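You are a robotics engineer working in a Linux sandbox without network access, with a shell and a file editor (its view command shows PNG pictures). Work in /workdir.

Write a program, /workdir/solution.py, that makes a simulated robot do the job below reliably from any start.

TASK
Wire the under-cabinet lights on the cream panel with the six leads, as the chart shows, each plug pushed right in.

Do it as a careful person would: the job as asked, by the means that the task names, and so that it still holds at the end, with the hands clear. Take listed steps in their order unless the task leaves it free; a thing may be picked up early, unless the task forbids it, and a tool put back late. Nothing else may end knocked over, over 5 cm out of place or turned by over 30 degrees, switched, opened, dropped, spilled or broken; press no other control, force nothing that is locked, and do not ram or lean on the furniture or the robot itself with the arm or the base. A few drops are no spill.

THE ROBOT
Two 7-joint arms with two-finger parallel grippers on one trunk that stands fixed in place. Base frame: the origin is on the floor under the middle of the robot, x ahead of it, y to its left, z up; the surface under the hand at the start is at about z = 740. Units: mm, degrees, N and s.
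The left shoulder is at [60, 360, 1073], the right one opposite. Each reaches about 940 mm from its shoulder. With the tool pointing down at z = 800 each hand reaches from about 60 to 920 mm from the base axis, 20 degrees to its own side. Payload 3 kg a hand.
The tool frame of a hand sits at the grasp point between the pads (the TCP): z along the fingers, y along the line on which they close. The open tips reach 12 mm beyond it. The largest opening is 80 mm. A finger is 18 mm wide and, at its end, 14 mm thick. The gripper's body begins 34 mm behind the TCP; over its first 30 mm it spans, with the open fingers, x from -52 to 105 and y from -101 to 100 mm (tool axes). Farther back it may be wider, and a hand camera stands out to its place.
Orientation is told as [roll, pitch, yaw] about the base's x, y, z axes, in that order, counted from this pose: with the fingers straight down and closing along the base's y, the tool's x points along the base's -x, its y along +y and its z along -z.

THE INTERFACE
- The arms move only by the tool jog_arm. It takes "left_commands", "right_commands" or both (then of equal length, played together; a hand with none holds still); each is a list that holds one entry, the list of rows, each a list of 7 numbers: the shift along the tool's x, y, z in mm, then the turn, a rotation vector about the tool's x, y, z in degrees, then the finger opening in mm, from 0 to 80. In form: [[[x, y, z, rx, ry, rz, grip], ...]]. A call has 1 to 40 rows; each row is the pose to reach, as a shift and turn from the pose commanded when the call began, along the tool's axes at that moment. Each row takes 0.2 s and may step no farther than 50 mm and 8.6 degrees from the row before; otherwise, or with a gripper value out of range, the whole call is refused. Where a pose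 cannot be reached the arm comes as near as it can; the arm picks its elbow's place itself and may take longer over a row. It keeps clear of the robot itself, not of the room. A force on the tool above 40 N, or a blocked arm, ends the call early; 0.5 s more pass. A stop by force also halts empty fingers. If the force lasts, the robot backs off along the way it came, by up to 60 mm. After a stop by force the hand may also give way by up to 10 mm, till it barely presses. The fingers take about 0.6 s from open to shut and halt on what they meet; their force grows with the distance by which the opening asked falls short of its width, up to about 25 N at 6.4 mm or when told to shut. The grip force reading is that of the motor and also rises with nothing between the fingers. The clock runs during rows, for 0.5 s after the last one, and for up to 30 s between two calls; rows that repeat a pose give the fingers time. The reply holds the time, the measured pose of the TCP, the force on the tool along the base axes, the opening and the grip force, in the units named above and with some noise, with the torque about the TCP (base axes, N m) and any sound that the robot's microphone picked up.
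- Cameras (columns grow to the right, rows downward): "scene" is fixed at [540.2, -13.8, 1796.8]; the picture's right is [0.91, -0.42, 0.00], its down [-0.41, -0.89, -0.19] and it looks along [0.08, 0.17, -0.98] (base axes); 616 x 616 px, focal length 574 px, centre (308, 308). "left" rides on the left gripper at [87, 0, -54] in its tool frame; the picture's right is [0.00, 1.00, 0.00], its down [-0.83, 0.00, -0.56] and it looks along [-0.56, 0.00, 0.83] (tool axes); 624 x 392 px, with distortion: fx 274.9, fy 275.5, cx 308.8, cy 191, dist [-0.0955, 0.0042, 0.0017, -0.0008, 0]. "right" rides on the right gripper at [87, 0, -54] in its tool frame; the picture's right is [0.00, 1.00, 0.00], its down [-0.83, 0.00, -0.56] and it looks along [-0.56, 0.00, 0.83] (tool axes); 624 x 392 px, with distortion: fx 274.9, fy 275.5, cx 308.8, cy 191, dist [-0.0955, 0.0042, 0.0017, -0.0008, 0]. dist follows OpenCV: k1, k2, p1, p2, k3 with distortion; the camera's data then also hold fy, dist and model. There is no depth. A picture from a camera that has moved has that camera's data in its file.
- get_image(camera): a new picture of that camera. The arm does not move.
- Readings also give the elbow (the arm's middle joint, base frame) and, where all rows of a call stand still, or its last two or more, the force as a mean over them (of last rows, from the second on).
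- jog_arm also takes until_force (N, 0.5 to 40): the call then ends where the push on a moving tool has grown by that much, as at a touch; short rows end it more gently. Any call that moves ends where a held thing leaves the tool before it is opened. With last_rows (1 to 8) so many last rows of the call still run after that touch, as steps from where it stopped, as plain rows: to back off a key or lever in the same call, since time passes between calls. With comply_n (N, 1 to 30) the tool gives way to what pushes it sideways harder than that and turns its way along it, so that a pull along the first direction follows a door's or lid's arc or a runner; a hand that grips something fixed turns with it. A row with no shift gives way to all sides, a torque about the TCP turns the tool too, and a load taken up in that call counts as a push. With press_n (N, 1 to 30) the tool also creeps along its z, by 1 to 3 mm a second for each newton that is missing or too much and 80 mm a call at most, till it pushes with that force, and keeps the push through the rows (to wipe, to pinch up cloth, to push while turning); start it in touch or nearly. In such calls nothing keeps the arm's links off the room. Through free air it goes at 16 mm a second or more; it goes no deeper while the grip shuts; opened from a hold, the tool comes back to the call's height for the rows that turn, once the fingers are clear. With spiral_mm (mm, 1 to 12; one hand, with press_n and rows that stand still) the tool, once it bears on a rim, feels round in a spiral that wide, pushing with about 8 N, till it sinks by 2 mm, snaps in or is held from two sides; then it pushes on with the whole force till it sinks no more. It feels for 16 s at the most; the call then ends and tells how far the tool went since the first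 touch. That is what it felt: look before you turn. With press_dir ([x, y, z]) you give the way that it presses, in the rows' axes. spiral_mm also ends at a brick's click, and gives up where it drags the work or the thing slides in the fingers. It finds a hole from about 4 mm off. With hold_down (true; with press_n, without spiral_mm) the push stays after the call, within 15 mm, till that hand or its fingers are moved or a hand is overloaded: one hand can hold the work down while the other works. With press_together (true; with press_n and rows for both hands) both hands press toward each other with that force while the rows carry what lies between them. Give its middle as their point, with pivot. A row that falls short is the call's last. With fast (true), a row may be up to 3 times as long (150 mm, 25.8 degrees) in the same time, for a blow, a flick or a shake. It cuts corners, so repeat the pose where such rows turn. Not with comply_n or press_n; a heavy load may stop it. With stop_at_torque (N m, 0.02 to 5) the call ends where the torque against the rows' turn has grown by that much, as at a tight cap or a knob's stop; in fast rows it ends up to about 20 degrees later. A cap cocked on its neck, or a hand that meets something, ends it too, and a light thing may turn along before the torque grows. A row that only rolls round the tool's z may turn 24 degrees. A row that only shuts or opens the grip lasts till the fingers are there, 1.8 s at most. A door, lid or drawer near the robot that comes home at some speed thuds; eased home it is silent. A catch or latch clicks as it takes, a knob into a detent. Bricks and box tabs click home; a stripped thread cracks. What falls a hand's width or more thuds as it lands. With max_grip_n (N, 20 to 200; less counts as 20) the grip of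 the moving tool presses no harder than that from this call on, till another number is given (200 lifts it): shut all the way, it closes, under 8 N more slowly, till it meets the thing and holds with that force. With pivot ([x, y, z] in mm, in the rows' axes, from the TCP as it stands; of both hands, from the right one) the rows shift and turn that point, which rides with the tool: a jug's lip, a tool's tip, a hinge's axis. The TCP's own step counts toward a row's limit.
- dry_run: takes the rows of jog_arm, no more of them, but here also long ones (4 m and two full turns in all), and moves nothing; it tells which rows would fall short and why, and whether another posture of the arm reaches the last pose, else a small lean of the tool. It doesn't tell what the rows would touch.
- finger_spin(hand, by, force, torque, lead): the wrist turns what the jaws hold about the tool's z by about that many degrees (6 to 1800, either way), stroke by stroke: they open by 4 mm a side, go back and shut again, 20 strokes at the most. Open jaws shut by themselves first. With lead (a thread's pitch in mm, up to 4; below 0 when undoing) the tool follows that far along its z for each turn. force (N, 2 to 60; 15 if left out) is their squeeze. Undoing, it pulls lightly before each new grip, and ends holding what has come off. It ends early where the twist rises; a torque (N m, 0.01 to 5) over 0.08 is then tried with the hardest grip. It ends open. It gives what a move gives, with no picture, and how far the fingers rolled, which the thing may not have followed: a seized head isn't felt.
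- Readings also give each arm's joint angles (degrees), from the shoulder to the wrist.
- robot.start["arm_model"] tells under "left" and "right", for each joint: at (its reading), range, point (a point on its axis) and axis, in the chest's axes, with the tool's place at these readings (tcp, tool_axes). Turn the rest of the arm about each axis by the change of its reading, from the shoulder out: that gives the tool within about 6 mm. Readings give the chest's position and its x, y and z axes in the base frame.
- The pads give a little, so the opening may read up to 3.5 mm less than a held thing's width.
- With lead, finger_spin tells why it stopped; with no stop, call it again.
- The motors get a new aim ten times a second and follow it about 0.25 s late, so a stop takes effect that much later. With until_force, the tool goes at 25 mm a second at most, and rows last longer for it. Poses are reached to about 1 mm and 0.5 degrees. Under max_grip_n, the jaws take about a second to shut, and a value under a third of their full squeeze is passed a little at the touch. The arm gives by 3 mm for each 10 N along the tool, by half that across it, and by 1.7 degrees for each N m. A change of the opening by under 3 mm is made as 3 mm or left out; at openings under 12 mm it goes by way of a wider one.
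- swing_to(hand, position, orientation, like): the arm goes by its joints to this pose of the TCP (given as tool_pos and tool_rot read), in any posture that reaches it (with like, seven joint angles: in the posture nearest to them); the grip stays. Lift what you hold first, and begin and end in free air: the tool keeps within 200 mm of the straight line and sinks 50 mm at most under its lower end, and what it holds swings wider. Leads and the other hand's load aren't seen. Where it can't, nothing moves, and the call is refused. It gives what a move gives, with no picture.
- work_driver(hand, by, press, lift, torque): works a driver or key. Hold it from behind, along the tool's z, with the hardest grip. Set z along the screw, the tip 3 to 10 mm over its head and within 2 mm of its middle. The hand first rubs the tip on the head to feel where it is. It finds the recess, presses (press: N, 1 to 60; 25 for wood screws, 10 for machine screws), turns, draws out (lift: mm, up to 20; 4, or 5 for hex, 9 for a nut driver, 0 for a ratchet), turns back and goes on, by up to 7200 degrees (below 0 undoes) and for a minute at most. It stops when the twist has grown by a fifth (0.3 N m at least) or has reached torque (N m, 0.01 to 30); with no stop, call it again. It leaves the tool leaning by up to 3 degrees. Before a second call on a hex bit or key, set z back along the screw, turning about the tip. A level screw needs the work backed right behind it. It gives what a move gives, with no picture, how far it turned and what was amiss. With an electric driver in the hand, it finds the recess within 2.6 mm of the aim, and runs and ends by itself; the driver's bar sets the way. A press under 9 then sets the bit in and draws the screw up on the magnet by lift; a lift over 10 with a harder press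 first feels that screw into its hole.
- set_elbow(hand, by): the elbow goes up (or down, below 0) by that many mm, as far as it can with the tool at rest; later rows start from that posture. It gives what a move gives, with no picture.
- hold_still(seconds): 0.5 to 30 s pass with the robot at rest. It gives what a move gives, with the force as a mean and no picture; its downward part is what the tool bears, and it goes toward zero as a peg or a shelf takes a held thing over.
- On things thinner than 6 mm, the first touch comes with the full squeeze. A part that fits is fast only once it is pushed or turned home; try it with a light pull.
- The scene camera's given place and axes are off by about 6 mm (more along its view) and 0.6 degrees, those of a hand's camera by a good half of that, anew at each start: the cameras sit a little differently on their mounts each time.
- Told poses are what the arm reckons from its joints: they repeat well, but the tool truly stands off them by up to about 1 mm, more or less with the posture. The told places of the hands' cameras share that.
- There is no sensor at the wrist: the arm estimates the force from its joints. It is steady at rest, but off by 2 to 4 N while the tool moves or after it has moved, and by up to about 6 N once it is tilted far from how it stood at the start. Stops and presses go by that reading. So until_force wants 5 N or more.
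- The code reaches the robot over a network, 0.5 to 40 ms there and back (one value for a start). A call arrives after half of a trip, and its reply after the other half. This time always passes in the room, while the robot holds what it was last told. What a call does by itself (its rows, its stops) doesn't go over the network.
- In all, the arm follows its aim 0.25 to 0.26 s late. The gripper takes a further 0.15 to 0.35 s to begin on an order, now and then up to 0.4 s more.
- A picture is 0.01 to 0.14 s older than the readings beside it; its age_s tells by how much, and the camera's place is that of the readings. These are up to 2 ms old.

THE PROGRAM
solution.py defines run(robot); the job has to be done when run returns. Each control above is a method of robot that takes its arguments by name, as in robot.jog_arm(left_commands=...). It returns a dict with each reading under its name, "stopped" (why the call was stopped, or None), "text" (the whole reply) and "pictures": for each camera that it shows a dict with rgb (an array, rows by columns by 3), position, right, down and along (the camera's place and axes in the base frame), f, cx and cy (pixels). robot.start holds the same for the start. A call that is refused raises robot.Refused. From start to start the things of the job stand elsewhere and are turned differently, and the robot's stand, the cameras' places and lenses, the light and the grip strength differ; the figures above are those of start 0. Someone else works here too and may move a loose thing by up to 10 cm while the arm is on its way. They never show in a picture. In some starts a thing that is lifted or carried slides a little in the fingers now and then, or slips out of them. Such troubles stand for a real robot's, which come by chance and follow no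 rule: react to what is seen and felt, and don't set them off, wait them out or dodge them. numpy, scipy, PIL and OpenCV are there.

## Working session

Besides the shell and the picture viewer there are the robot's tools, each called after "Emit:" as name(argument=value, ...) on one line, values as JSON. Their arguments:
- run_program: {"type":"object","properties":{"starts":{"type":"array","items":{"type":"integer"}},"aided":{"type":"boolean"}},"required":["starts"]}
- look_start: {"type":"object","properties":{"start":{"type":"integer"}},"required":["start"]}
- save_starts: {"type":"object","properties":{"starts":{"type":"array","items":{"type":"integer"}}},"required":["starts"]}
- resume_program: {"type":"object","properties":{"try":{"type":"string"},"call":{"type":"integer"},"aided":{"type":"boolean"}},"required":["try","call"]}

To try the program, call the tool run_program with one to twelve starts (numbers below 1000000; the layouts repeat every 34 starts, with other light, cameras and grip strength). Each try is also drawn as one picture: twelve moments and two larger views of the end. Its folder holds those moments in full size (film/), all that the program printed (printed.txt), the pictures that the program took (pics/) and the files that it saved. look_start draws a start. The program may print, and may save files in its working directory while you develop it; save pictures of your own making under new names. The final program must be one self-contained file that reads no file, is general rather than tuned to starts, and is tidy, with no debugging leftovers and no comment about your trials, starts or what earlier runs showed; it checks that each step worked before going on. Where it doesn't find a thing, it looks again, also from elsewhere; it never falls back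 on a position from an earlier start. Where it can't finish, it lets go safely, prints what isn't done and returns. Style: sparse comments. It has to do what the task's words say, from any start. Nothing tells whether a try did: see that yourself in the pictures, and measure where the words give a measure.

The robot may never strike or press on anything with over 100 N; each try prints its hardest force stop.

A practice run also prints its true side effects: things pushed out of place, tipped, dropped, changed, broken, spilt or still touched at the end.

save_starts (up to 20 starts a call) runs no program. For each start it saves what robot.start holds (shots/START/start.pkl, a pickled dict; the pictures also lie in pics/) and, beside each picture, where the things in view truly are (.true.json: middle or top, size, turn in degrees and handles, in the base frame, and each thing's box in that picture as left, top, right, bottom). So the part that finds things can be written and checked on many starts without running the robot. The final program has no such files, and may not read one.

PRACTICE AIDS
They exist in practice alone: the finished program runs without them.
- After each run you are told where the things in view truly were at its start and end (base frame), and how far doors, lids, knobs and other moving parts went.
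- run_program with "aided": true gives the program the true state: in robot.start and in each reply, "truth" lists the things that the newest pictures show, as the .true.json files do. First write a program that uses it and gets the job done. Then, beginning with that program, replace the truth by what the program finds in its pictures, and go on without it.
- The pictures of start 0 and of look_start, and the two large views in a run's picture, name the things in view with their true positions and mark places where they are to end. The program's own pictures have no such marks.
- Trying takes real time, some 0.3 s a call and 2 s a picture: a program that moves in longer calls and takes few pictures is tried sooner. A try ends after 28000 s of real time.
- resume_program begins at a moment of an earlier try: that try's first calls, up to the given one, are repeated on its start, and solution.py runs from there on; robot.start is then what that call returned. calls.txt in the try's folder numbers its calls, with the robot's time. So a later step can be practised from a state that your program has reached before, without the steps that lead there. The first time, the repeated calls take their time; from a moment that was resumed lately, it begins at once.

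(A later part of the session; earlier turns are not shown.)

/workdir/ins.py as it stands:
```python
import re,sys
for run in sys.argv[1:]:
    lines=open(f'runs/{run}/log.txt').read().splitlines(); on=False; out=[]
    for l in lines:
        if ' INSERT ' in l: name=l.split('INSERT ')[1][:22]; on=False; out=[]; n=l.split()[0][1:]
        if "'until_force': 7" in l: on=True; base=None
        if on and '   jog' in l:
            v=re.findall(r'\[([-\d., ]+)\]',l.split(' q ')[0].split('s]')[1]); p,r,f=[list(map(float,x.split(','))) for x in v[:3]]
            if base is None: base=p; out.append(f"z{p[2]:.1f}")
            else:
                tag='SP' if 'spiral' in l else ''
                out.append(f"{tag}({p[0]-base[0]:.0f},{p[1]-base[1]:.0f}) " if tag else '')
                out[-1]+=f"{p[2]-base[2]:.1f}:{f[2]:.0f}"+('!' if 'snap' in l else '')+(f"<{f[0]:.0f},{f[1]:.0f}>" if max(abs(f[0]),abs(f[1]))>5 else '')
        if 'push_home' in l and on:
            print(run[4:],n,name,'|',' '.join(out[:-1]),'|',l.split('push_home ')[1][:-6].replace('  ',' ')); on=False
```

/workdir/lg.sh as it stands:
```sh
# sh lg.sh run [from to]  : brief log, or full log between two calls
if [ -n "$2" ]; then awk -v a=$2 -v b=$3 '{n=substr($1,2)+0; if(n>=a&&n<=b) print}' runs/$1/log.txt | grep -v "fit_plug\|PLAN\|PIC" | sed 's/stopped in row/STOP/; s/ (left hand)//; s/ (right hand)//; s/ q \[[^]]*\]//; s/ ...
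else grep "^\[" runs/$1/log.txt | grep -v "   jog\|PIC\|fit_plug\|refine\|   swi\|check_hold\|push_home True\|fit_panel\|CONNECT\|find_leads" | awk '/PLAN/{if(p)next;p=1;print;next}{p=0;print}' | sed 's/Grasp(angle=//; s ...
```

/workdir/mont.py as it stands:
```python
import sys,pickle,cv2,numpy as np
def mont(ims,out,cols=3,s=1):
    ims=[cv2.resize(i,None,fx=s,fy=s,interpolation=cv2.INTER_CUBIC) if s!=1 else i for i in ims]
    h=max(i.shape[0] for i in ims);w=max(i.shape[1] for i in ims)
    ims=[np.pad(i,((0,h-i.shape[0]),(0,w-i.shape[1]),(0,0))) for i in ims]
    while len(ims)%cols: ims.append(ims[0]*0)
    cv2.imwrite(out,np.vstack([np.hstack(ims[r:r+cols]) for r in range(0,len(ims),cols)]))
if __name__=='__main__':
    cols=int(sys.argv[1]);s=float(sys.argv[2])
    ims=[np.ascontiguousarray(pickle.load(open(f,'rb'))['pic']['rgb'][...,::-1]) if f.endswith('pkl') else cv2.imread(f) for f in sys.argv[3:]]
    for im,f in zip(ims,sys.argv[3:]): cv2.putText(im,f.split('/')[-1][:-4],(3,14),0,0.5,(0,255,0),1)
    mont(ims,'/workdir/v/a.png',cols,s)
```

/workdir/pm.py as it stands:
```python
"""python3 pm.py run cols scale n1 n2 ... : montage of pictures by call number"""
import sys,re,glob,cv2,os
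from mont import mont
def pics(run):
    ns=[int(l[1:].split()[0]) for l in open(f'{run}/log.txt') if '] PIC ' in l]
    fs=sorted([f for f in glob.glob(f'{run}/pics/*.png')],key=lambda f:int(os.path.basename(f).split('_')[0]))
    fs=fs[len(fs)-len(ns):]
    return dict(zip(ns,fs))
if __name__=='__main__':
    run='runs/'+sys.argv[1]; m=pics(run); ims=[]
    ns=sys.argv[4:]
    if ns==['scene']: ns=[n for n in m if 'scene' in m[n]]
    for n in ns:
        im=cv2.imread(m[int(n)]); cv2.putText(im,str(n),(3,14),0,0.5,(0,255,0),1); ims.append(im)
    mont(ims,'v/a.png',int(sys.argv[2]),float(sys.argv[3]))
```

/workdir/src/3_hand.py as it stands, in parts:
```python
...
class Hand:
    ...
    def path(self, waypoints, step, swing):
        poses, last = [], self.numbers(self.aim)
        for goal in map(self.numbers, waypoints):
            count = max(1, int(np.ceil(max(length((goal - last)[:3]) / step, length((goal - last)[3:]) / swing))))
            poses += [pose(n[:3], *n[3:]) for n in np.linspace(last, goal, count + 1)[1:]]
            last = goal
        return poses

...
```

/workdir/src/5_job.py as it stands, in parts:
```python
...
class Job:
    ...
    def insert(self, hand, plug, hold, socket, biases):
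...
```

Emit:
run_program(starts=[1,2,3,5,6,7,9,10,11,12,13,14], aided=true)

```text
start 1: the program ran to its end; ended at 525 s after 323 calls; force stops 1, the hardest at 58 N; side effects: none; picture: runs/022_start1/film.png
truly, at the start (base frame, mm): red supply lead middle [570.0, 345.0, 749.0]; red supply plug middle [570.0, 511.0, 754.0], turned -75.0 degrees; red supply plug middle [570.0, 179.0, 754.0], turned -52.0 degrees; red supply lead middle [622.0, 345.0, 749.0]; red supply plug middle [622.0, 511.0, 754.0], turned -75.0 degrees; red supply plug middle [622.0, 179.0, 754.0], turned -53.0 degrees; grey sensor lead middle [674.0, 345.0, 749.0]; grey sensor plug middle [674.0, 513.0, 754.0], turned -79.0 degrees; grey sensor plug middle [674.0, 177.0, 754.0], turned -57.0 degrees; white lamp lead middle [570.0, -85.0, 749.0]; white lamp plug middle [570.0, 80.0, 754.0], turned -71.0 degrees; white lamp plug middle [570.0, -250.0, 754.0], turned -59.0 degrees; white lamp lead middle [622.0, -85.0, 749.0]; white lamp plug middle [622.0, 80.0, 754.0], turned -71.0 degrees; white lamp plug middle [622.0, -250.0, 754.0], turned -59.0 degrees; white lamp lead middle [674.0, -85.0, 749.0]
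truly, at the end (base frame, mm): red supply lead middle [571.0, 342.0, 749.0]; red supply plug middle [572.0, 508.0, 754.0], turned -18.0 degrees; red supply plug middle [572.0, 176.0, 754.0], turned 165.0 degrees; red supply lead middle [623.0, 342.0, 749.0]; red supply plug middle [624.0, 508.0, 754.0], turned -18.0 degrees; red supply plug middle [624.0, 176.0, 754.0], turned 165.0 degrees; grey sensor lead middle [675.0, 342.0, 749.0]; grey sensor plug middle [676.0, 510.0, 754.0], turned 2.0 degrees; grey sensor plug middle [676.0, 174.0, 754.0], turned -163.0 degrees; white lamp lead middle [775.0, 65.0, 779.0]; white lamp plug middle [820.0, 92.0, 791.0], turned 90.0 degrees; white lamp plug middle [702.0, -62.0, 754.0], turned 63.0 degrees; white lamp lead middle [823.0, -17.0, 876.0]; white lamp plug middle [819.0, 53.0, 791.0], turned -89.0 degrees; white lamp plug middle [817.0, -58.0, 791.0], turned -89.0 degrees; white lamp lead middle [793.0, -72.0, 869.0]
SPLITTER A: the plug did not go in
BAR: no room to take the plug
BAR: no room to take the plug
BAR: no room to take the plug
BAR: no room to take the plug
BAR: no room to take the plug
BAR: no room to take the plug
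BAR: no room to take the plug
FAILED BAR

start 2: the program ran to its end; ended at 796 s after 488 calls; force stops 0; side effects: none; picture: runs/022_start2/film.png
truly, at the start (base frame, mm): red supply lead middle [570.0, 345.0, 749.0]; red supply plug middle [570.0, 511.0, 754.0], turned -75.0 degrees; red supply plug middle [570.0, 179.0, 754.0], turned -53.0 degrees; red supply lead middle [622.0, 345.0, 749.0]; red supply plug middle [622.0, 511.0, 754.0], turned -75.0 degrees; red supply plug middle [622.0, 179.0, 754.0], turned -53.0 degrees; grey sensor lead middle [674.0, 345.0, 749.0]; grey sensor plug middle [674.0, 513.0, 754.0], turned -79.0 degrees; grey sensor plug middle [674.0, 177.0, 754.0], turned -57.0 degrees; white lamp lead middle [570.0, -85.0, 749.0]; white lamp plug middle [570.0, 80.0, 754.0], turned -71.0 degrees; white lamp plug middle [570.0, -251.0, 754.0], turned -59.0 degrees; white lamp lead middle [622.0, -85.0, 749.0]; white lamp plug middle [622.0, 80.0, 754.0], turned -71.0 degrees; white lamp plug middle [622.0, -251.0, 754.0], turned -59.0 degrees; white lamp lead middle [674.0, -85.0, 749.0]
truly, at the end (base frame, mm): red supply lead middle [832.0, 345.0, 877.0]; red supply plug middle [815.0, 403.0, 791.0], turned -59.0 degrees; red supply plug middle [815.0, 311.0, 791.0], turned -180.0 degrees; red supply lead middle [826.0, 155.0, 828.0]; red supply plug middle [815.0, 138.0, 791.0], turned -1.0 degrees; red supply plug middle [815.0, 225.0, 790.0], turned -105.0 degrees; grey sensor lead middle [793.0, 336.0, 873.0]; grey sensor plug middle [745.0, 403.0, 788.0], turned -74.0 degrees; grey sensor plug middle [815.0, 268.0, 788.0], turned 180.0 degrees; white lamp lead middle [774.0, 56.0, 852.0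]; white lamp plug middle [815.0, 97.0, 791.0], turned -90.0 degrees; white lamp plug middle [745.0, 114.0, 791.0], turned 90.0 degrees; white lamp lead middle [817.0, -9.0, 877.0]; white lamp plug middle [815.0, 59.0, 791.0], turned -90.0 degrees; white lamp plug middle [813.0, -53.0, 791.0], turned -90.0 degrees; white lamp lead middle [785.0, -64.0, 870.0]
BRASS PUCK: the socket is out of reach

start 3: the program ran to its end; ended at 706 s after 460 calls; force stops 0; side effects: none; picture: runs/022_start3/film.png
truly, at the start (base frame, mm): red supply lead middle [570.0, 345.0, 749.0]; red supply plug middle [570.0, 511.0, 754.0], turned -75.0 degrees; red supply plug middle [570.0, 179.0, 754.0], turned -52.0 degrees; red supply lead middle [622.0, 345.0, 749.0]; red supply plug middle [622.0, 511.0, 754.0], turned -75.0 degrees; red supply plug middle [622.0, 179.0, 754.0], turned -53.0 degrees; grey sensor lead middle [674.0, 345.0, 749.0]; grey sensor plug middle [674.0, 513.0, 754.0], turned -79.0 degrees; grey sensor plug middle [674.0, 177.0, 754.0], turned -57.0 degrees; white lamp lead middle [570.0, -85.0, 749.0]; white lamp plug middle [570.0, 80.0, 754.0], turned -71.0 degrees; white lamp plug middle [570.0, -250.0, 754.0], turned -59.0 degrees; white lamp lead middle [622.0, -85.0, 749.0]; white lamp plug middle [622.0, 80.0, 754.0], turned -71.0 degrees; white lamp plug middle [622.0, -250.0, 754.0], turned -59.0 degrees; white lamp lead middle [674.0, -85.0, 749.0]
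truly, at the end (base frame, mm): red supply lead middle [827.0, 342.0, 877.0]; red supply plug middle [813.0, 401.0, 791.0], turned -74.0 degrees; red supply plug middle [814.0, 309.0, 790.0], turned -180.0 degrees; red supply lead middle [798.0, 136.0, 823.0]; red supply plug middle [815.0, 136.0, 790.0], turned -46.0 degrees; red supply plug middle [814.0, 223.0, 791.0], turned 89.0 degrees; grey sensor lead middle [787.0, 334.0, 874.0]; grey sensor plug middle [743.0, 401.0, 788.0], turned -75.0 degrees; grey sensor plug middle [814.0, 266.0, 788.0], turned 180.0 degrees; white lamp lead middle [778.0, 58.0, 857.0]; white lamp plug middle [815.0, 96.0, 791.0], turned -89.0 degrees; white lamp plug middle [744.0, 112.0, 791.0], turned 89.0 degrees; white lamp lead middle [821.0, -12.0, 876.0]; white lamp plug middle [815.0, 56.0, 791.0], turned -89.0 degrees; white lamp plug middle [813.0, -54.0, 791.0], turned -90.0 degrees; white lamp lead middle [789.0, -69.0, 869.0]

start 5: the program ran to its end; ended at 324 s after 241 calls; force stops 0; side effects: none; picture: runs/022_start5/film.png
truly, at the start (base frame, mm): red supply lead middle [570.0, 345.0, 749.0]; red supply plug middle [570.0, 511.0, 754.0], turned -75.0 degrees; red supply plug middle [570.0, 179.0, 754.0], turned -53.0 degrees; red supply lead middle [622.0, 345.0, 749.0]; red supply plug middle [622.0, 511.0, 754.0], turned -75.0 degrees; red supply plug middle [622.0, 179.0, 754.0], turned -53.0 degrees; grey sensor lead middle [674.0, 345.0, 749.0]; grey sensor plug middle [674.0, 513.0, 754.0], turned -79.0 degrees; grey sensor plug middle [674.0, 177.0, 754.0], turned -57.0 degrees; white lamp lead middle [570.0, -85.0, 749.0]; white lamp plug middle [570.0, 80.0, 754.0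], turned -71.0 degrees; white lamp plug middle [570.0, -251.0, 754.0], turned -59.0 degrees; white lamp lead middle [622.0, -85.0, 749.0]; white lamp plug middle [622.0, 80.0, 754.0], turned -71.0 degrees; white lamp plug middle [622.0, -251.0, 754.0], turned -59.0 degrees; white lamp lead middle [674.0, -85.0, 749.0]
truly, at the end (base frame, mm): red supply lead middle [570.0, 345.0, 749.0]; red supply plug middle [570.0, 510.0, 754.0], turned 108.0 degrees; red supply plug middle [570.0, 179.0, 754.0], turned -146.0 degrees; red supply lead middle [622.0, 345.0, 749.0]; red supply plug middle [622.0, 510.0, 754.0], turned 105.0 degrees; red supply plug middle [622.0, 179.0, 754.0], turned -144.0 degrees; grey sensor lead middle [674.0, 345.0, 749.0]; grey sensor plug middle [674.0, 513.0, 754.0], turned 71.0 degrees; grey sensor plug middle [673.0, 177.0, 754.0], turned -122.0 degrees; white lamp lead middle [570.0, -85.0, 749.0]; white lamp plug middle [569.0, 80.0, 754.0], turned 47.0 degrees; white lamp plug middle [569.0, -251.0, 754.0], turned -147.0 degrees; white lamp lead middle [820.0, -16.0, 876.0]; white lamp plug middle [814.0, 55.0, 791.0], turned -90.0 degrees; white lamp plug middle [812.0, -57.0, 791.0], turned -90.0 degrees; white lamp lead middle [759.0, -88.0, 787.0]
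BLACK PUCK: a white plug was not found
BLACK PUCK: a white plug was not found
BLACK PUCK: a white plug was not found
BLACK PUCK: a white plug was not found
BLACK PUCK: a white plug was not found
BLACK PUCK: a white plug was not found
BLACK PUCK: a white plug was not found
FAILED BLACK PUCK

start 6: the program ran to its end; ended at 791 s after 533 calls; force stops 0; side effects: none; picture: runs/022_start6/film.png
truly, at the start (base frame, mm): red supply lead middle [570.0, 345.0, 749.0]; red supply plug middle [570.0, 511.0, 754.0], turned -75.0 degrees; red supply plug middle [570.0, 179.0, 754.0], turned -52.0 degrees; red supply lead middle [622.0, 345.0, 749.0]; red supply plug middle [622.0, 511.0, 754.0], turned -75.0 degrees; red supply plug middle [622.0, 179.0, 754.0], turned -53.0 degrees; grey sensor lead middle [674.0, 345.0, 749.0]; grey sensor plug middle [674.0, 513.0, 754.0], turned -79.0 degrees; grey sensor plug middle [674.0, 177.0, 754.0], turned -57.0 degrees; white lamp lead middle [570.0, -85.0, 749.0]; white lamp plug middle [570.0, 80.0, 754.0], turned -71.0 degrees; white lamp plug middle [570.0, -250.0, 754.0], turned -59.0 degrees; white lamp lead middle [622.0, -85.0, 749.0]; white lamp plug middle [622.0, 80.0, 754.0], turned -71.0 degrees; white lamp plug middle [622.0, -250.0, 754.0], turned -59.0 degrees; white lamp lead middle [674.0, -85.0, 749.0]
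truly, at the end (base frame, mm): red supply lead middle [831.0, 341.0, 877.0]; red supply plug middle [815.0, 399.0, 790.0], turned -60.0 degrees; red supply plug middle [815.0, 307.0, 790.0], turned -180.0 degrees; red supply lead middle [822.0, 158.0, 815.0]; red supply plug middle [815.0, 134.0, 790.0], turned -1.0 degrees; red supply plug middle [815.0, 221.0, 791.0], turned -120.0 degrees; grey sensor lead middle [790.0, 332.0, 874.0]; grey sensor plug middle [745.0, 399.0, 788.0], turned -75.0 degrees; grey sensor plug middle [815.0, 264.0, 788.0], turned 180.0 degrees; white lamp lead middle [774.0, 51.0, 849.0]; white lamp plug middle [815.0, 94.0, 791.0], turned -90.0 degrees; white lamp plug middle [745.0, 111.0, 791.0], turned 89.0 degrees; white lamp lead middle [824.0, -14.0, 875.0]; white lamp plug middle [815.0, 54.0, 791.0], turned -89.0 degrees; white lamp plug middle [813.0, -56.0, 791.0], turned -90.0 degrees; white lamp lead middle [789.0, -72.0, 868.0]
BAR: the plug is no longer where it was

start 7: the program ran to its end; ended at 279 s after 221 calls; force stops 0; side effects: none; picture: runs/022_start7/film.png
truly, at the start (base frame, mm): red supply lead middle [570.0, 345.0, 749.0]; red supply plug middle [570.0, 511.0, 754.0], turned -75.0 degrees; red supply plug middle [570.0, 179.0, 754.0], turned -52.0 degrees; red supply lead middle [622.0, 345.0, 749.0]; red supply plug middle [622.0, 511.0, 754.0], turned -75.0 degrees; red supply plug middle [622.0, 179.0, 754.0], turned -53.0 degrees; grey sensor lead middle [674.0, 345.0, 749.0]; grey sensor plug middle [674.0, 513.0, 754.0], turned -79.0 degrees; grey sensor plug middle [674.0, 177.0, 754.0], turned -57.0 degrees; white lamp lead middle [570.0, -85.0, 749.0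]; white lamp plug middle [570.0, 80.0, 754.0], turned -71.0 degrees; white lamp plug middle [570.0, -250.0, 754.0], turned -59.0 degrees; white lamp lead middle [622.0, -85.0, 749.0]; white lamp plug middle [622.0, 80.0, 754.0], turned -71.0 degrees; white lamp plug middle [622.0, -250.0, 754.0], turned -59.0 degrees; white lamp lead middle [674.0, -85.0, 749.0]
truly, at the end (base frame, mm): red supply lead middle [570.0, 345.0, 749.0]; red supply plug middle [570.0, 511.0, 754.0], turned -131.0 degrees; red supply plug middle [570.0, 179.0, 754.0], turned -75.0 degrees; red supply lead middle [622.0, 345.0, 749.0]; red supply plug middle [622.0, 511.0, 754.0], turned -131.0 degrees; red supply plug middle [622.0, 179.0, 754.0], turned -75.0 degrees; grey sensor lead middle [674.0, 345.0, 749.0]; grey sensor plug middle [674.0, 513.0, 754.0], turned -118.0 degrees; grey sensor plug middle [674.0, 177.0, 754.0], turned -78.0 degrees; white lamp lead middle [570.0, -85.0, 749.0]; white lamp plug middle [570.0, 80.0, 754.0], turned -80.0 degrees; white lamp plug middle [570.0, -251.0, 754.0], turned -77.0 degrees; white lamp lead middle [823.0, -12.0, 876.0]; white lamp plug middle [816.0, 55.0, 791.0], turned -91.0 degrees; white lamp plug middle [813.0, -55.0, 790.0], turned -90.0 degrees; white lamp lead middle [759.0, -88.0, 786.0]
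BLACK PUCK: a white plug was not found
BLACK PUCK: a white plug was not found
BLACK PUCK: a white plug was not found
BLACK PUCK: a white plug was not found
BLACK PUCK: a white plug was not found
BLACK PUCK: a white plug was not found
BLACK PUCK: a white plug was not found
FAILED BLACK PUCK

start 9: the program ran to its end; ended at 751 s after 468 calls; force stops 0; side effects: none; picture: runs/022_start9/film.png
truly, at the start (base frame, mm): red supply lead middle [570.0, 395.0, 749.0]; red supply plug middle [570.0, 561.0, 754.0], turned -75.0 degrees; red supply plug middle [570.0, 229.0, 754.0], turned -53.0 degrees; red supply lead middle [622.0, 395.0, 749.0]; red supply plug middle [622.0, 561.0, 754.0], turned -75.0 degrees; red supply plug middle [622.0, 229.0, 754.0], turned -53.0 degrees; grey sensor lead middle [674.0, 395.0, 749.0]; grey sensor plug middle [674.0, 563.0, 754.0], turned -79.0 degrees; grey sensor plug middle [674.0, 227.0, 754.0], turned -57.0 degrees; white lamp lead middle [570.0, -35.0, 749.0]; white lamp plug middle [570.0, 130.0, 754.0], turned -71.0 degrees; white lamp plug middle [570.0, -201.0, 754.0], turned -59.0 degrees; white lamp lead middle [622.0, -35.0, 749.0]; white lamp plug middle [622.0, 130.0, 754.0], turned -71.0 degrees; white lamp plug middle [622.0, -201.0, 754.0], turned -59.0 degrees; white lamp lead middle [674.0, -35.0, 749.0]
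truly, at the end (base frame, mm): red supply lead middle [829.0, 392.0, 876.0]; red supply plug middle [813.0, 450.0, 790.0], turned -60.0 degrees; red supply plug middle [813.0, 358.0, 790.0], turned 180.0 degrees; red supply lead middle [823.0, 204.0, 828.0]; red supply plug middle [813.0, 185.0, 790.0], turned -1.0 degrees; red supply plug middle [813.0, 273.0, 790.0], turned -105.0 degrees; grey sensor lead middle [788.0, 383.0, 874.0]; grey sensor plug middle [742.0, 450.0, 788.0], turned -75.0 degrees; grey sensor plug middle [813.0, 315.0, 788.0], turned -180.0 degrees; white lamp lead middle [770.0, 103.0, 849.0]; white lamp plug middle [813.0, 145.0, 791.0], turned -90.0 degrees; white lamp plug middle [743.0, 162.0, 791.0], turned 89.0 degrees; white lamp lead middle [811.0, 35.0, 876.0]; white lamp plug middle [813.0, 106.0, 791.0], turned -90.0 degrees; white lamp plug middle [811.0, -5.0, 791.0], turned -90.0 degrees; white lamp lead middle [785.0, -19.0, 870.0]
BRASS PUCK: the fingers closed to 0.0 mm

start 10: the program ran to its end; ended at 736 s after 464 calls; force stops 0; side effects: none; picture: runs/022_start10/film.png
truly, at the start (base frame, mm): red supply lead middle [570.0, 345.0, 749.0]; red supply plug middle [570.0, 511.0, 754.0], turned -75.0 degrees; red supply plug middle [570.0, 179.0, 754.0], turned -53.0 degrees; red supply lead middle [622.0, 345.0, 749.0]; red supply plug middle [622.0, 511.0, 754.0], turned -75.0 degrees; red supply plug middle [622.0, 179.0, 754.0], turned -53.0 degrees; grey sensor lead middle [674.0, 345.0, 749.0]; grey sensor plug middle [674.0, 513.0, 754.0], turned -79.0 degrees; grey sensor plug middle [674.0, 177.0, 754.0], turned -57.0 degrees; white lamp lead middle [570.0, -85.0, 749.0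]; white lamp plug middle [570.0, 80.0, 754.0], turned -71.0 degrees; white lamp plug middle [570.0, -251.0, 754.0], turned -59.0 degrees; white lamp lead middle [622.0, -85.0, 749.0]; white lamp plug middle [622.0, 80.0, 754.0], turned -71.0 degrees; white lamp plug middle [622.0, -251.0, 754.0], turned -59.0 degrees; white lamp lead middle [674.0, -85.0, 749.0]
truly, at the end (base frame, mm): red supply lead middle [830.0, 342.0, 877.0]; red supply plug middle [816.0, 400.0, 791.0], turned -60.0 degrees; red supply plug middle [815.0, 308.0, 791.0], turned 180.0 degrees; red supply lead middle [826.0, 154.0, 828.0]; red supply plug middle [815.0, 135.0, 791.0], turned 0.0 degrees; red supply plug middle [815.0, 223.0, 791.0], turned -105.0 degrees; grey sensor lead middle [790.0, 333.0, 874.0]; grey sensor plug middle [745.0, 400.0, 788.0], turned -75.0 degrees; grey sensor plug middle [815.0, 265.0, 788.0], turned 180.0 degrees; white lamp lead middle [773.0, 52.0, 847.0]; white lamp plug middle [815.0, 95.0, 791.0], turned -89.0 degrees; white lamp plug middle [745.0, 112.0, 791.0], turned 89.0 degrees; white lamp lead middle [823.0, -13.0, 876.0]; white lamp plug middle [815.0, 56.0, 791.0], turned -89.0 degrees; white lamp plug middle [813.0, -55.0, 791.0], turned -90.0 degrees; white lamp lead middle [789.0, -70.0, 869.0]
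DIMMER OUT: the plug has shifted between the fingers

start 11: the program ran to its end; ended at 814 s after 499 calls; force stops 0; side effects: none; picture: runs/022_start11/film.png
truly, at the start (base frame, mm): red supply lead middle [570.0, 345.0, 749.0]; red supply plug middle [570.0, 511.0, 754.0], turned -75.0 degrees; red supply plug middle [570.0, 179.0, 754.0], turned -53.0 degrees; red supply lead middle [622.0, 345.0, 749.0]; red supply plug middle [622.0, 511.0, 754.0], turned -75.0 degrees; red supply plug middle [622.0, 179.0, 754.0], turned -53.0 degrees; grey sensor lead middle [674.0, 345.0, 749.0]; grey sensor plug middle [674.0, 513.0, 754.0], turned -79.0 degrees; grey sensor plug middle [674.0, 177.0, 754.0], turned -57.0 degrees; white lamp lead middle [570.0, -85.0, 749.0]; white lamp plug middle [570.0, 80.0, 754.0], turned -71.0 degrees; white lamp plug middle [570.0, -251.0, 754.0], turned -59.0 degrees; white lamp lead middle [622.0, -85.0, 749.0]; white lamp plug middle [622.0, 80.0, 754.0], turned -71.0 degrees; white lamp plug middle [622.0, -251.0, 754.0], turned -59.0 degrees; white lamp lead middle [674.0, -85.0, 749.0]
truly, at the end (base frame, mm): red supply lead middle [830.0, 342.0, 877.0]; red supply plug middle [813.0, 400.0, 791.0], turned -60.0 degrees; red supply plug middle [814.0, 307.0, 791.0], turned -179.0 degrees; red supply lead middle [824.0, 152.0, 828.0]; red supply plug middle [814.0, 134.0, 791.0], turned -1.0 degrees; red supply plug middle [814.0, 222.0, 790.0], turned -105.0 degrees; grey sensor lead middle [788.0, 331.0, 874.0]; grey sensor plug middle [743.0, 399.0, 788.0], turned -74.0 degrees; grey sensor plug middle [813.0, 264.0, 788.0], turned 180.0 degrees; white lamp lead middle [772.0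, 51.0, 847.0]; white lamp plug middle [815.0, 94.0, 791.0], turned -90.0 degrees; white lamp plug middle [744.0, 111.0, 791.0], turned 89.0 degrees; white lamp lead middle [819.0, -15.0, 876.0]; white lamp plug middle [815.0, 55.0, 791.0], turned -89.0 degrees; white lamp plug middle [813.0, -57.0, 791.0], turned -90.0 degrees; white lamp lead middle [789.0, -70.0, 869.0]
SPLITTER B: the left hand was stopped on its way
SENSOR: the plug is no longer where it was

start 12: the program ran to its end; ended at 834 s after 536 calls; force stops 0; side effects: none; picture: runs/022_start12/film.png
truly, at the start (base frame, mm): red supply lead middle [570.0, 345.0, 749.0]; red supply plug middle [570.0, 511.0, 754.0], turned -75.0 degrees; red supply plug middle [570.0, 179.0, 754.0], turned -53.0 degrees; red supply lead middle [622.0, 345.0, 749.0]; red supply plug middle [622.0, 511.0, 754.0], turned -75.0 degrees; red supply plug middle [622.0, 179.0, 754.0], turned -53.0 degrees; grey sensor lead middle [674.0, 345.0, 749.0]; grey sensor plug middle [674.0, 513.0, 754.0], turned -79.0 degrees; grey sensor plug middle [674.0, 177.0, 754.0], turned -57.0 degrees; white lamp lead middle [570.0, -85.0, 749.0]; white lamp plug middle [570.0, 80.0, 754.0], turned -71.0 degrees; white lamp plug middle [570.0, -251.0, 754.0], turned -59.0 degrees; white lamp lead middle [622.0, -85.0, 749.0]; white lamp plug middle [622.0, 80.0, 754.0], turned -71.0 degrees; white lamp plug middle [622.0, -251.0, 754.0], turned -59.0 degrees; white lamp lead middle [674.0, -85.0, 749.0]
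truly, at the end (base frame, mm): red supply lead middle [832.0, 342.0, 877.0]; red supply plug middle [817.0, 400.0, 790.0], turned -59.0 degrees; red supply plug middle [816.0, 307.0, 791.0], turned -179.0 degrees; red supply lead middle [823.0, 160.0, 815.0]; red supply plug middle [816.0, 134.0, 791.0], turned 0.0 degrees; red supply plug middle [816.0, 221.0, 790.0], turned -105.0 degrees; grey sensor lead middle [790.0, 332.0, 874.0]; grey sensor plug middle [747.0, 399.0, 788.0], turned -75.0 degrees; grey sensor plug middle [816.0, 264.0, 788.0], turned -180.0 degrees; white lamp lead middle [773.0, 51.0, 849.0]; white lamp plug middle [816.0, 93.0, 791.0], turned -90.0 degrees; white lamp plug middle [746.0, 111.0, 791.0], turned 89.0 degrees; white lamp lead middle [824.0, -13.0, 876.0]; white lamp plug middle [816.0, 55.0, 791.0], turned -89.0 degrees; white lamp plug middle [814.0, -56.0, 791.0], turned -90.0 degrees; white lamp lead middle [790.0, -69.0, 869.0]
DIMMER IN: the plug is no longer where it was
DIMMER SENSE: the plug has shifted between the fingers

start 13: the program ran to its end; ended at 802 s after 514 calls; force stops 0; side effects: none; picture: runs/022_start13/film.png
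truly, at the start (base frame, mm): red supply lead middle [570.0, 345.0, 749.0]; red supply plug middle [570.0, 511.0, 754.0], turned -75.0 degrees; red supply plug middle [570.0, 179.0, 754.0], turned -52.0 degrees; red supply lead middle [622.0, 345.0, 749.0]; red supply plug middle [622.0, 511.0, 754.0], turned -75.0 degrees; red supply plug middle [622.0, 179.0, 754.0], turned -53.0 degrees; grey sensor lead middle [674.0, 345.0, 749.0]; grey sensor plug middle [674.0, 513.0, 754.0], turned -79.0 degrees; grey sensor plug middle [674.0, 177.0, 754.0], turned -57.0 degrees; white lamp lead middle [570.0, -85.0, 749.0]; white lamp plug middle [570.0, 80.0, 754.0], turned -71.0 degrees; white lamp plug middle [570.0, -250.0, 754.0], turned -59.0 degrees; white lamp lead middle [622.0, -85.0, 749.0]; white lamp plug middle [622.0, 80.0, 754.0], turned -71.0 degrees; white lamp plug middle [622.0, -250.0, 754.0], turned -59.0 degrees; white lamp lead middle [674.0, -85.0, 749.0]
truly, at the end (base frame, mm): red supply lead middle [829.0, 342.0, 876.0]; red supply plug middle [813.0, 401.0, 790.0], turned -59.0 degrees; red supply plug middle [813.0, 309.0, 790.0], turned -179.0 degrees; red supply lead middle [825.0, 154.0, 828.0]; red supply plug middle [814.0, 136.0, 790.0], turned 0.0 degrees; red supply plug middle [814.0, 223.0, 790.0], turned -105.0 degrees; grey sensor lead middle [789.0, 334.0, 874.0]; grey sensor plug middle [814.0, 266.0, 788.0], turned -180.0 degrees; white lamp lead middle [772.0, 53.0, 847.0]; white lamp plug middle [814.0, 96.0, 791.0], turned -89.0 degrees; white lamp plug middle [744.0, 112.0, 791.0], turned 88.0 degrees; white lamp lead middle [823.0, -12.0, 875.0]; white lamp plug middle [814.0, 56.0, 791.0], turned -89.0 degrees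; white lamp plug middle [813.0, -54.0, 791.0], turned -90.0 degrees; white lamp lead middle [789.0, -69.0, 869.0]; white lamp plug middle [815.0, 17.0, 791.0], turned -90.0 degrees
DIMMER SENSE: the plug is no longer where it was

start 14: the program ran to its end; ended at 704 s after 488 calls; force stops 0; side effects: none; picture: runs/022_start14/film.png
truly, at the start (base frame, mm): red supply lead middle [570.0, 345.0, 749.0]; red supply plug middle [570.0, 511.0, 754.0], turned -75.0 degrees; red supply plug middle [570.0, 179.0, 754.0], turned -53.0 degrees; red supply lead middle [622.0, 345.0, 749.0]; red supply plug middle [622.0, 511.0, 754.0], turned -75.0 degrees; red supply plug middle [622.0, 179.0, 754.0], turned -53.0 degrees; grey sensor lead middle [674.0, 345.0, 749.0]; grey sensor plug middle [674.0, 513.0, 754.0], turned -79.0 degrees; grey sensor plug middle [674.0, 177.0, 754.0], turned -57.0 degrees; white lamp lead middle [570.0, -85.0, 749.0]; white lamp plug middle [570.0, 80.0, 754.0], turned -71.0 degrees; white lamp plug middle [570.0, -251.0, 754.0], turned -59.0 degrees; white lamp lead middle [622.0, -85.0, 749.0]; white lamp plug middle [622.0, 80.0, 754.0], turned -71.0 degrees; white lamp plug middle [622.0, -251.0, 754.0], turned -59.0 degrees; white lamp lead middle [674.0, -85.0, 749.0]
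truly, at the end (base frame, mm): red supply lead middle [834.0, 341.0, 875.0]; red supply plug middle [816.0, 400.0, 790.0], turned -60.0 degrees; red supply plug middle [816.0, 308.0, 790.0], turned 180.0 degrees; red supply lead middle [825.0, 149.0, 829.0]; red supply plug middle [816.0, 134.0, 791.0], turned -1.0 degrees; red supply plug middle [816.0, 222.0, 790.0], turned -120.0 degrees; grey sensor lead middle [649.0, 337.0, 749.0]; grey sensor plug middle [592.0, 492.0, 754.0], turned -175.0 degrees; grey sensor plug middle [675.0, 172.0, 754.0], turned -56.0 degrees; white lamp lead middle [774.0, 51.0, 848.0]; white lamp plug middle [816.0, 94.0, 791.0], turned -90.0 degrees; white lamp plug middle [746.0, 111.0, 791.0], turned 89.0 degrees; white lamp lead middle [824.0, -13.0, 875.0]; white lamp plug middle [816.0, 55.0, 791.0], turned -89.0 degrees; white lamp plug middle [813.0, -55.0, 791.0], turned -91.0 degrees; white lamp lead middle [789.0, -71.0, 869.0]
SENSOR: the plug has shifted between the fingers
SENSOR: the plug has shifted between the fingers
SENSOR: the plug has shifted between the fingers
SENSOR: the plug has shifted between the fingers
FAILED SENSOR
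```

```bash
cd /workdir; sh lg.sh 022_start1 | tail -32 | head -18; echo; sh lg.sh 022_start5 | tail -11 | head -5; echo; sh lg.sh 022_start14 | tail -24 | head -12; python3 ins.py 022_start1 | tail -3; grep "PIC" runs/022_start5/log.txt | tail -44 | head -6 | tr '\n' ' '
```

```text
[263 424s] locate left [568.8 65.8 751.5] yaw 48.6 el -0.0 roll 90.0 (0.7)
[263 424s] PLAN 10.2 41, back=21, skew=0 seat [9.2]
[269 434s] INSERT SPLITTER A lean 180 9.0
[288 477s] DONE SPLITTER A lean/side/z [ 1.1 -2.5 -2.7] real 985
[292 480s] locate left [703.7 -61.8 753.4] yaw -119.1 (0.5)
[292 480s] PLAN inf None seat [2.6]
[292 480s] plan_move inf None None (2.2)
[292 480s] TROUBLE no room to take the plug
[297 487s] locate left [703.4 -61.9 753.4] yaw -119.0 (0.5)
[297 487s] PLAN inf None seat [2.6]
[297 487s] plan_move inf None None (2.3)
[297 487s] TROUBLE no room to take the plug
[302 494s] locate left [703.7 -61.9 753.4] yaw -119.2 (0.9)
[302 494s] PLAN inf None seat [2.6]
[302 494s] plan_move inf None None (2.4)
[302 494s] TROUBLE no room to take the plug
[307 500s] locate left [703.7 -62.1 753.4] yaw -119.1 (0.5)
[307 500s] PLAN inf None seat [2.6]

[126 196s] locate right [ 616.6 -106.1 753.8] yaw -153.9 (0.7)
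[126 196s] PLAN 7.8 45, back=21, skew=0 seat [0.5]
[132 204s] INSERT BRASS PUCK lean 270 0.1
[148 243s] DONE BRASS PUCK lean/side/z [ 3.5 -0.5 0.3] real 429
[162 256s] TROUBLE a white plug was not found

[373 551s] PLAN 19.3 50, back=21, skew=12 seat [0.6]
[373 551s] plan_move 2.7 [593.1 486.4 753.5] yaw 105.0 90, back=15, skew=0 (0.8)
[389 575s] locate left [594.3 488.8 753.5] yaw 122.2 (0.4)
[389 575s] PLAN 0.6 41, back=21, skew=0 seat [0.6]
[395 585s] INSERT SENSOR lean 105 0.3
[396 585s] TROUBLE the plug has shifted between the fingers
[407 598s] locate left [594. 490. 753.5] yaw 123.0 (0.5)
[407 598s] PLAN 0.6 41, back=21, skew=0 seat [0.6]
[407 598s] plan_move 0.7 [593.1 486.4 753.5] yaw 105.0 90, back=15, skew=0 (0.0)
[423 621s] locate left [592.7 490.5 753.5] yaw 118.2 (0.5)
[423 621s] PLAN 0.6 41, back=21, skew=0 seat [0.6]
[429 631s] INSERT SENSOR lean 105 0.3
start1 204 SPLITTER A lean 90 7.3 | z811.4 SP(1,9) -6.5:9 -5.5:10<-7,3> -5.8:14<-7,4> -8.3:18<-9,7> -10.3:20<-10,10> -11.6:22<-10,11> -12.7:23<-12,13> -13.2:24<-12,13> -18.4:0 -18.1:7<-8,12> -17.9:7 -16.2:9<-8,16> -16.4:15<-11,15> -17.0:18<-11,16> -16.6:6<-1,-5> | False off [ 1.2 12.5 -7.7]
start1 204 SPLITTER A lean 90 7.3 | z811.4 SP(1,9) -6.5:9 -5.5:10<-7,3> -5.8:14<-7,4> -8.3:18<-9,7> -10.3:20<-10,10> -11.6:22<-10,11> -12.7:23<-12,13> -13.2:24<-12,13> -18.4:0 -18.1:7<-8,12> -17.9:7 -16.2:9<-8,16> -16.4:15<-11,15> -17.0:18<-11,16> -16.6:6<-1,-5> -17.1:-2 z816.3 59.9:-1 24.3:0 2.7:1 z798.2 -0.8:1 -2.5:4 -2.7:9 -3.6:12<-2,8> -3.7:6 -2.5:7<-1,7> -2.7:13<-3,6> -3.9:18<-4,8> -3.0:7<-0,-5> -4.5:13<-2,-6> -3.1:9<-2,5> | False off [ 2.5 -5.1 -7.1]
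start1 269 SPLITTER A lean 180 9. | z809.5 SP(-1,3) -6.5:4 -6.3:4 -6.4:10 -7.4:15 -8.7:20 -13.0:19!<-5,4> | True off [-1.2 2.5 -2.7]
[136 211s] PIC right [138 212s] PIC right [152 248s] PIC right [154 249s] PIC right [156 251s] PIC right [158 252s] PIC right 
```

```bash
cd /workdir && sh lg.sh 022_start1 | sed -n '24,40p' | cut -c1-120; sh lg.sh 022_start1 205 216 | cut -c1-150; grep "PIC" runs/022_start1/log.txt | awk '{n=substr($1,2)+0; if(n>200&&n<296) printf n" "}'; echo; grep "fit_plug" runs/022_start14/log.txt | grep "^\[396\|^\[430"; python3 - <<'E'
import sys; sys.path.insert(0,'/workdir')
from pm import *
ims=[]
for r,ns in (('022_start1',(205,208,210,292)),('022_start5',(152,154)),('022_start7',None),('022_start14',(396,))):
    m=pics('runs/'+r); ns=ns or [sorted(m)[-5]]
    for n in ns:
        im=cv2.imread(m[n]); cv2.putText(im,r[4:]+' '+str(n),(3,14),0,0.5,(0,255,0),1); ims.append(im)
mont(ims,'v/a.png',2,1)
E
```

```text
[198 313s] locate left [571.9 78.6 753.4] yaw 89.6 (0.4)
[198 313s] PLAN 26.1 36, back=24, skew=0 seat [7.8]
[198 313s] plan_move 26.6 [587.3 64.2 753.4] yaw 87.0 90, back=15, skew=0 (0.2)
[204 323s] INSERT SPLITTER A lean 90 7.3
[228 372s] push_home False off [ 1.2 12.5 -7.7] (0.1)
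[248 402s] push_home False off [ 2.5 -5.1 -7.1] (0.1)
[250 406s] TROUBLE the plug did not go in
[263 424s] locate left [568.8 65.8 751.5] yaw 48.6 el -0.0 roll 90.0 (0.7)
[263 424s] PLAN 10.2 41, back=21, skew=0 seat [9.2]
[269 434s] INSERT SPLITTER A lean 180 9.0
[288 477s] DONE SPLITTER A lean/side/z [ 1.1 -2.5 -2.7] real 985
[292 480s] locate left [703.7 -61.8 753.4] yaw -119.1 (0.5)
[292 480s] PLAN inf None seat [2.6]
[292 480s] plan_move inf None None (2.2)
[292 480s] TROUBLE no room to take the plug
[297 487s] locate left [703.4 -61.9 753.4] yaw -119.0 (0.5)
[297 487s] PLAN inf None seat [2.6]
[205 323s] check_hold [-2.4 -0. 15.4] ang 36.3 -> [-0.3 0.7 -0. ] (0.1)
[206 326s] jog l 15 [693.3, 104.7, 877.7] [0.1, -36.4, -90.2] F [-1.9, 0.6, -1.8] o 11.2 
[207 329s] jog l 9 [817.5, 104.9, 876.8] [0.0, -36.3, -90.2] F [-1.3, 1.2, 0.0] o 11.2 
[209 330s] jog l 4 [817.3, 105.0, 842.1] [0.0, -36.3, -90.2] F [-1.5, 0.1, -2.4] o 11.2 
[210 330s] fit_panel [818. 133.4 778.3] 0.05 [1.26, 2.56, 1.68, -0.1, -0.06, -0.25] 6 ['SPLITTER IN', 'SPLITTER A', 'BAR', 'SPLITTER IN', 'SPLITTER A'
[211 332s] jog l 4 [817.7, 104.2, 819.1] [0.0, -36.3, -90.2] F [-2.0, 0.7, -1.3] o 11.2 
[212 334s] jog l 14 {'until_force': 7} [817.4, 104.1, 811.4] [0.0, -36.3, -90.2] F [-1.6, 1.9, 0.7] o 11.2 STOP 9: the force on the tool changed by as
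[213 351s] jog l 5 {'press_n': 15, 'spiral_mm': 4} [818.1, 112.7, 804.9] [0.1, -36.7, -93.0] F [-3.6, 1.5, 8.9] o 11.2 [0.7, 8.4, -6.5]
[214 353s] jog l 4 [817.7, 111.6, 805.9] [0.2, -33.7, -90.8] F [-6.6, 3.3, 9.9] o 11.2 
[215 354s] jog l 4 [818.0, 112.0, 805.6] [0.3, -33.9, -90.9] F [-7.0, 4.0, 14.1] o 11.2 
[216 355s] jog l 4 [819.1, 114.7, 803.1] [0.3, -33.9, -90.8] F [-8.8, 7.4, 18.0] o 11.4 
205 208 210 232 234 251 261 263 265 270 274 276 290 292 295 
[396 585s] fit_plug [396] grey [594.4 489.8 793.4] yaw 122.5 el -1.4 roll 179.9 q 0.56 (0.0)
[430 631s] fit_plug [430] grey [593.4 491.  793.1] yaw 118.4 el -3.7 roll 179.8 q 0.50 (0.0)
```

View /workdir/v/a.png

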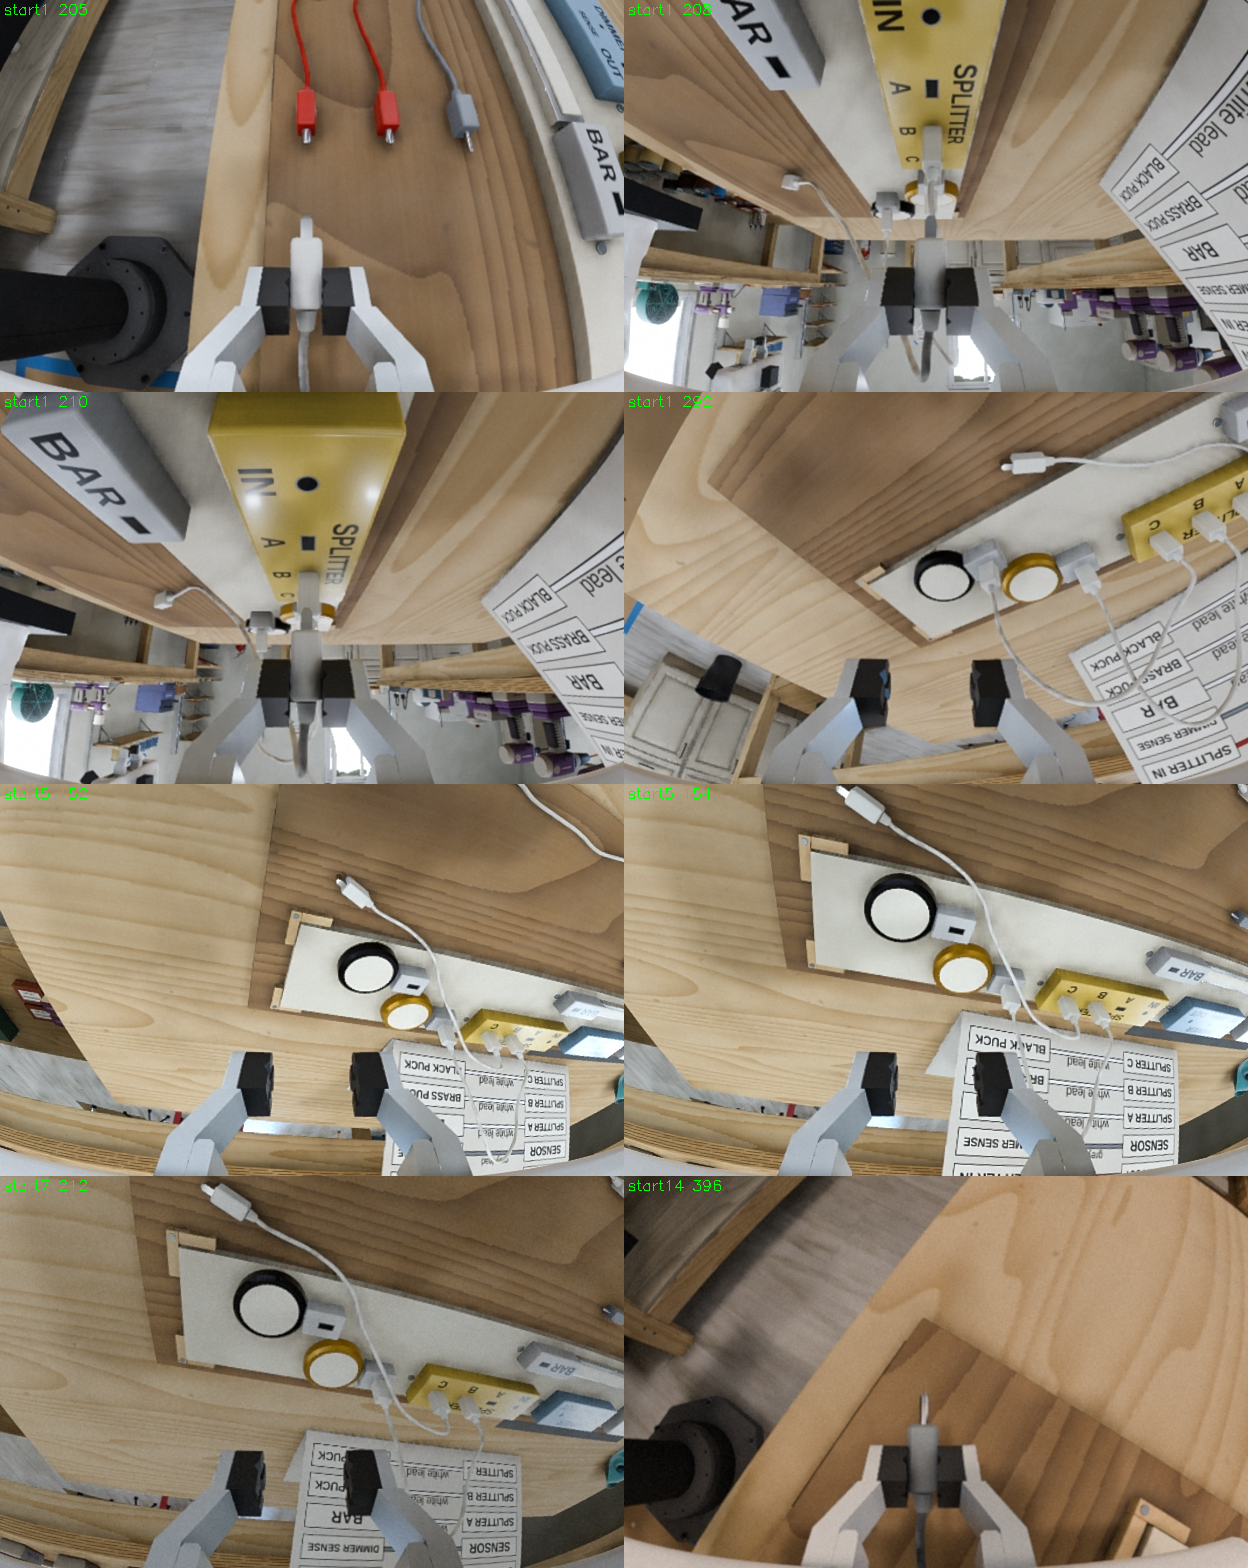

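```bash
cd /workdir && cat > ins2.py <<'E'
import re,sys,glob,numpy as np,collections
tab=collections.defaultdict(list)
for d in sys.argv[1:]:
  for f in sorted(glob.glob(f'runs/{d}*/log.txt')):
    for l in open(f):
        if ' INSERT ' in l: m=re.search(r'INSERT (.*) lean (\d+)',l); name,lean=m[1],float(m[2])
        if '   jog' in l: t=float(l.split()[1][:-2])
        if "'until_force': 7" in l: t0=t
        if 'spiral' in l:
            v=np.array(eval(l[l.rindex('['):])); u=np.array([np.cos(np.radians(lean)),np.sin(np.radians(lean)),0])
            tab[name].append(f"{v@u:+.0f},{v@np.cross([0,0,1],u):+.0f},{-v[2]:.0f}/{t-t0:.0f}")
        if 'push_home False' in l: tab[name].append('FAIL')
for k,v in tab.items(): print(k.ljust(12),' '.join(v))
E
python3 ins2.py 022_; grep -h "TROUBLE\|pop" runs/022_start{2,3,6,9,10,11,12,13}/log.txt | cut -c1-200; grep -h "leaves\|left the" runs/022*/log.txt | cut -c1-250 | head
```

```text
SPLITTER C   +3,-0,3/17 +1,+2,2/6 +2,-0,8/6 +0,+2,2/9 -2,-0,9/6 +0,-1,8/3 +1,-2,3/9 +2,+1,3/10 -2,-0,9/6 -2,-1,9/5 +1,-0,3/17
SPLITTER B   +3,+1,8/11 +1,+0,7/4 +4,-1,6/6 +2,+1,5/6 +1,+1,2/11 -2,+0,5/7 +0,+0,6/4 +0,+0,8/4 +1,-1,3/9 +0,-1,3/10 -0,-1,1/6 +4,+0,2/17
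BRASS PUCK   +1,-1,8/4 +6,-1,9/7 +5,-1,7/14 +1,+1,5/8 -2,+1,9/5 +4,-2,5/17 FAIL +2,-0,8/5 -0,+1,3/9 +3,-1,2/17 +1,+0,7/6 +1,+1,5/7
BLACK PUCK   +6,+1,7/8 +6,-2,8/10 +1,-0,6/6 +1,+0,9/4 -3,-1,7/6 -2,+1,9/6
SPLITTER A   +8,-1,6/17 FAIL FAIL +1,-3,6/17 +3,-1,3/17 +0,-2,3/10 -2,+0,7/6 +1,+1,3/12 -1,-2,5/11 +1,-0,7/4 -0,-1,4/7 +1,-1,3/11
BAR          +1,+3,2/7 +1,+3,2/7 -2,-0,5/5 -2,-1,9/7 +1,-0,8/6 +0,+3,3/7 -0,+1,4/9
SPLITTER IN  +2,+1,4/12 +3,-1,7/18 +1,+2,5/13 -1,+2,2/17 +3,+2,2/17 -1,-2,3/10 +1,-0,6/3 -1,-0,6/7
DIMMER OUT   -1,+1,1/8 -2,-1,3/17 +3,+3,6/11 +1,-1,2/17 +1,-0,9/6 +3,-1,8/5 +0,+2,2/6 +0,+1,6/11 +1,+1,4/10
DRIVER OUT   -1,-1,5/10 +3,+3,5/17 +3,+3,2/11 +0,-0,3/10 -1,+1,8/5 +2,+4,8/10 +1,+2,5/9 +1,+2,2/6 +2,-2,4/11
DIMMER IN    +3,+0,2/6 -0,+3,6/12 +4,+1,3/17 +0,-2,5/7 -0,-0,1/7 -2,-1,2/17 -1,-1,3/7 +2,+2,3/10 +1,-0,7/3
SENSOR       +1,-0,6/4 +0,-0,12/3 +1,-0,9/3 +2,+1,2/17 +1,+2,1/6 +1,+2,1/6 -4,+0,9/8 -1,+3,2/17
DIMMER SENSE +2,-2,3/17 +1,+0,8/4 +1,+0,5/6 -1,+2,2/16 -0,-0,8/4 -1,-1,6/9 +0,+0,6/4
[119 202s] TROUBLE the socket is out of reach
[212 314s] TROUBLE the plug is no longer where it was
[121 207s] TROUBLE the fingers closed to 0.0 mm
[298 477s] TROUBLE the plug has shifted between the fingers
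[69 113s] TROUBLE the left hand was stopped on its way
[416 681s] TROUBLE the plug is no longer where it was
[367 580s] TROUBLE the plug is no longer where it was
[483 760s] TROUBLE the plug has shifted between the fingers
[449 714s] TROUBLE the plug is no longer where it was
[69 113s]    jog l 15  [663.8, 66.8, 858.2] [0.0, -5.3, -85.7] F [0.2, 0.0, 0.7] o 0.0 q [5, 38, 22, 101, -13, 42, -54] stopped in row 10 (left hand): the held thing left the tool; the commanded pose is now the thud 
```

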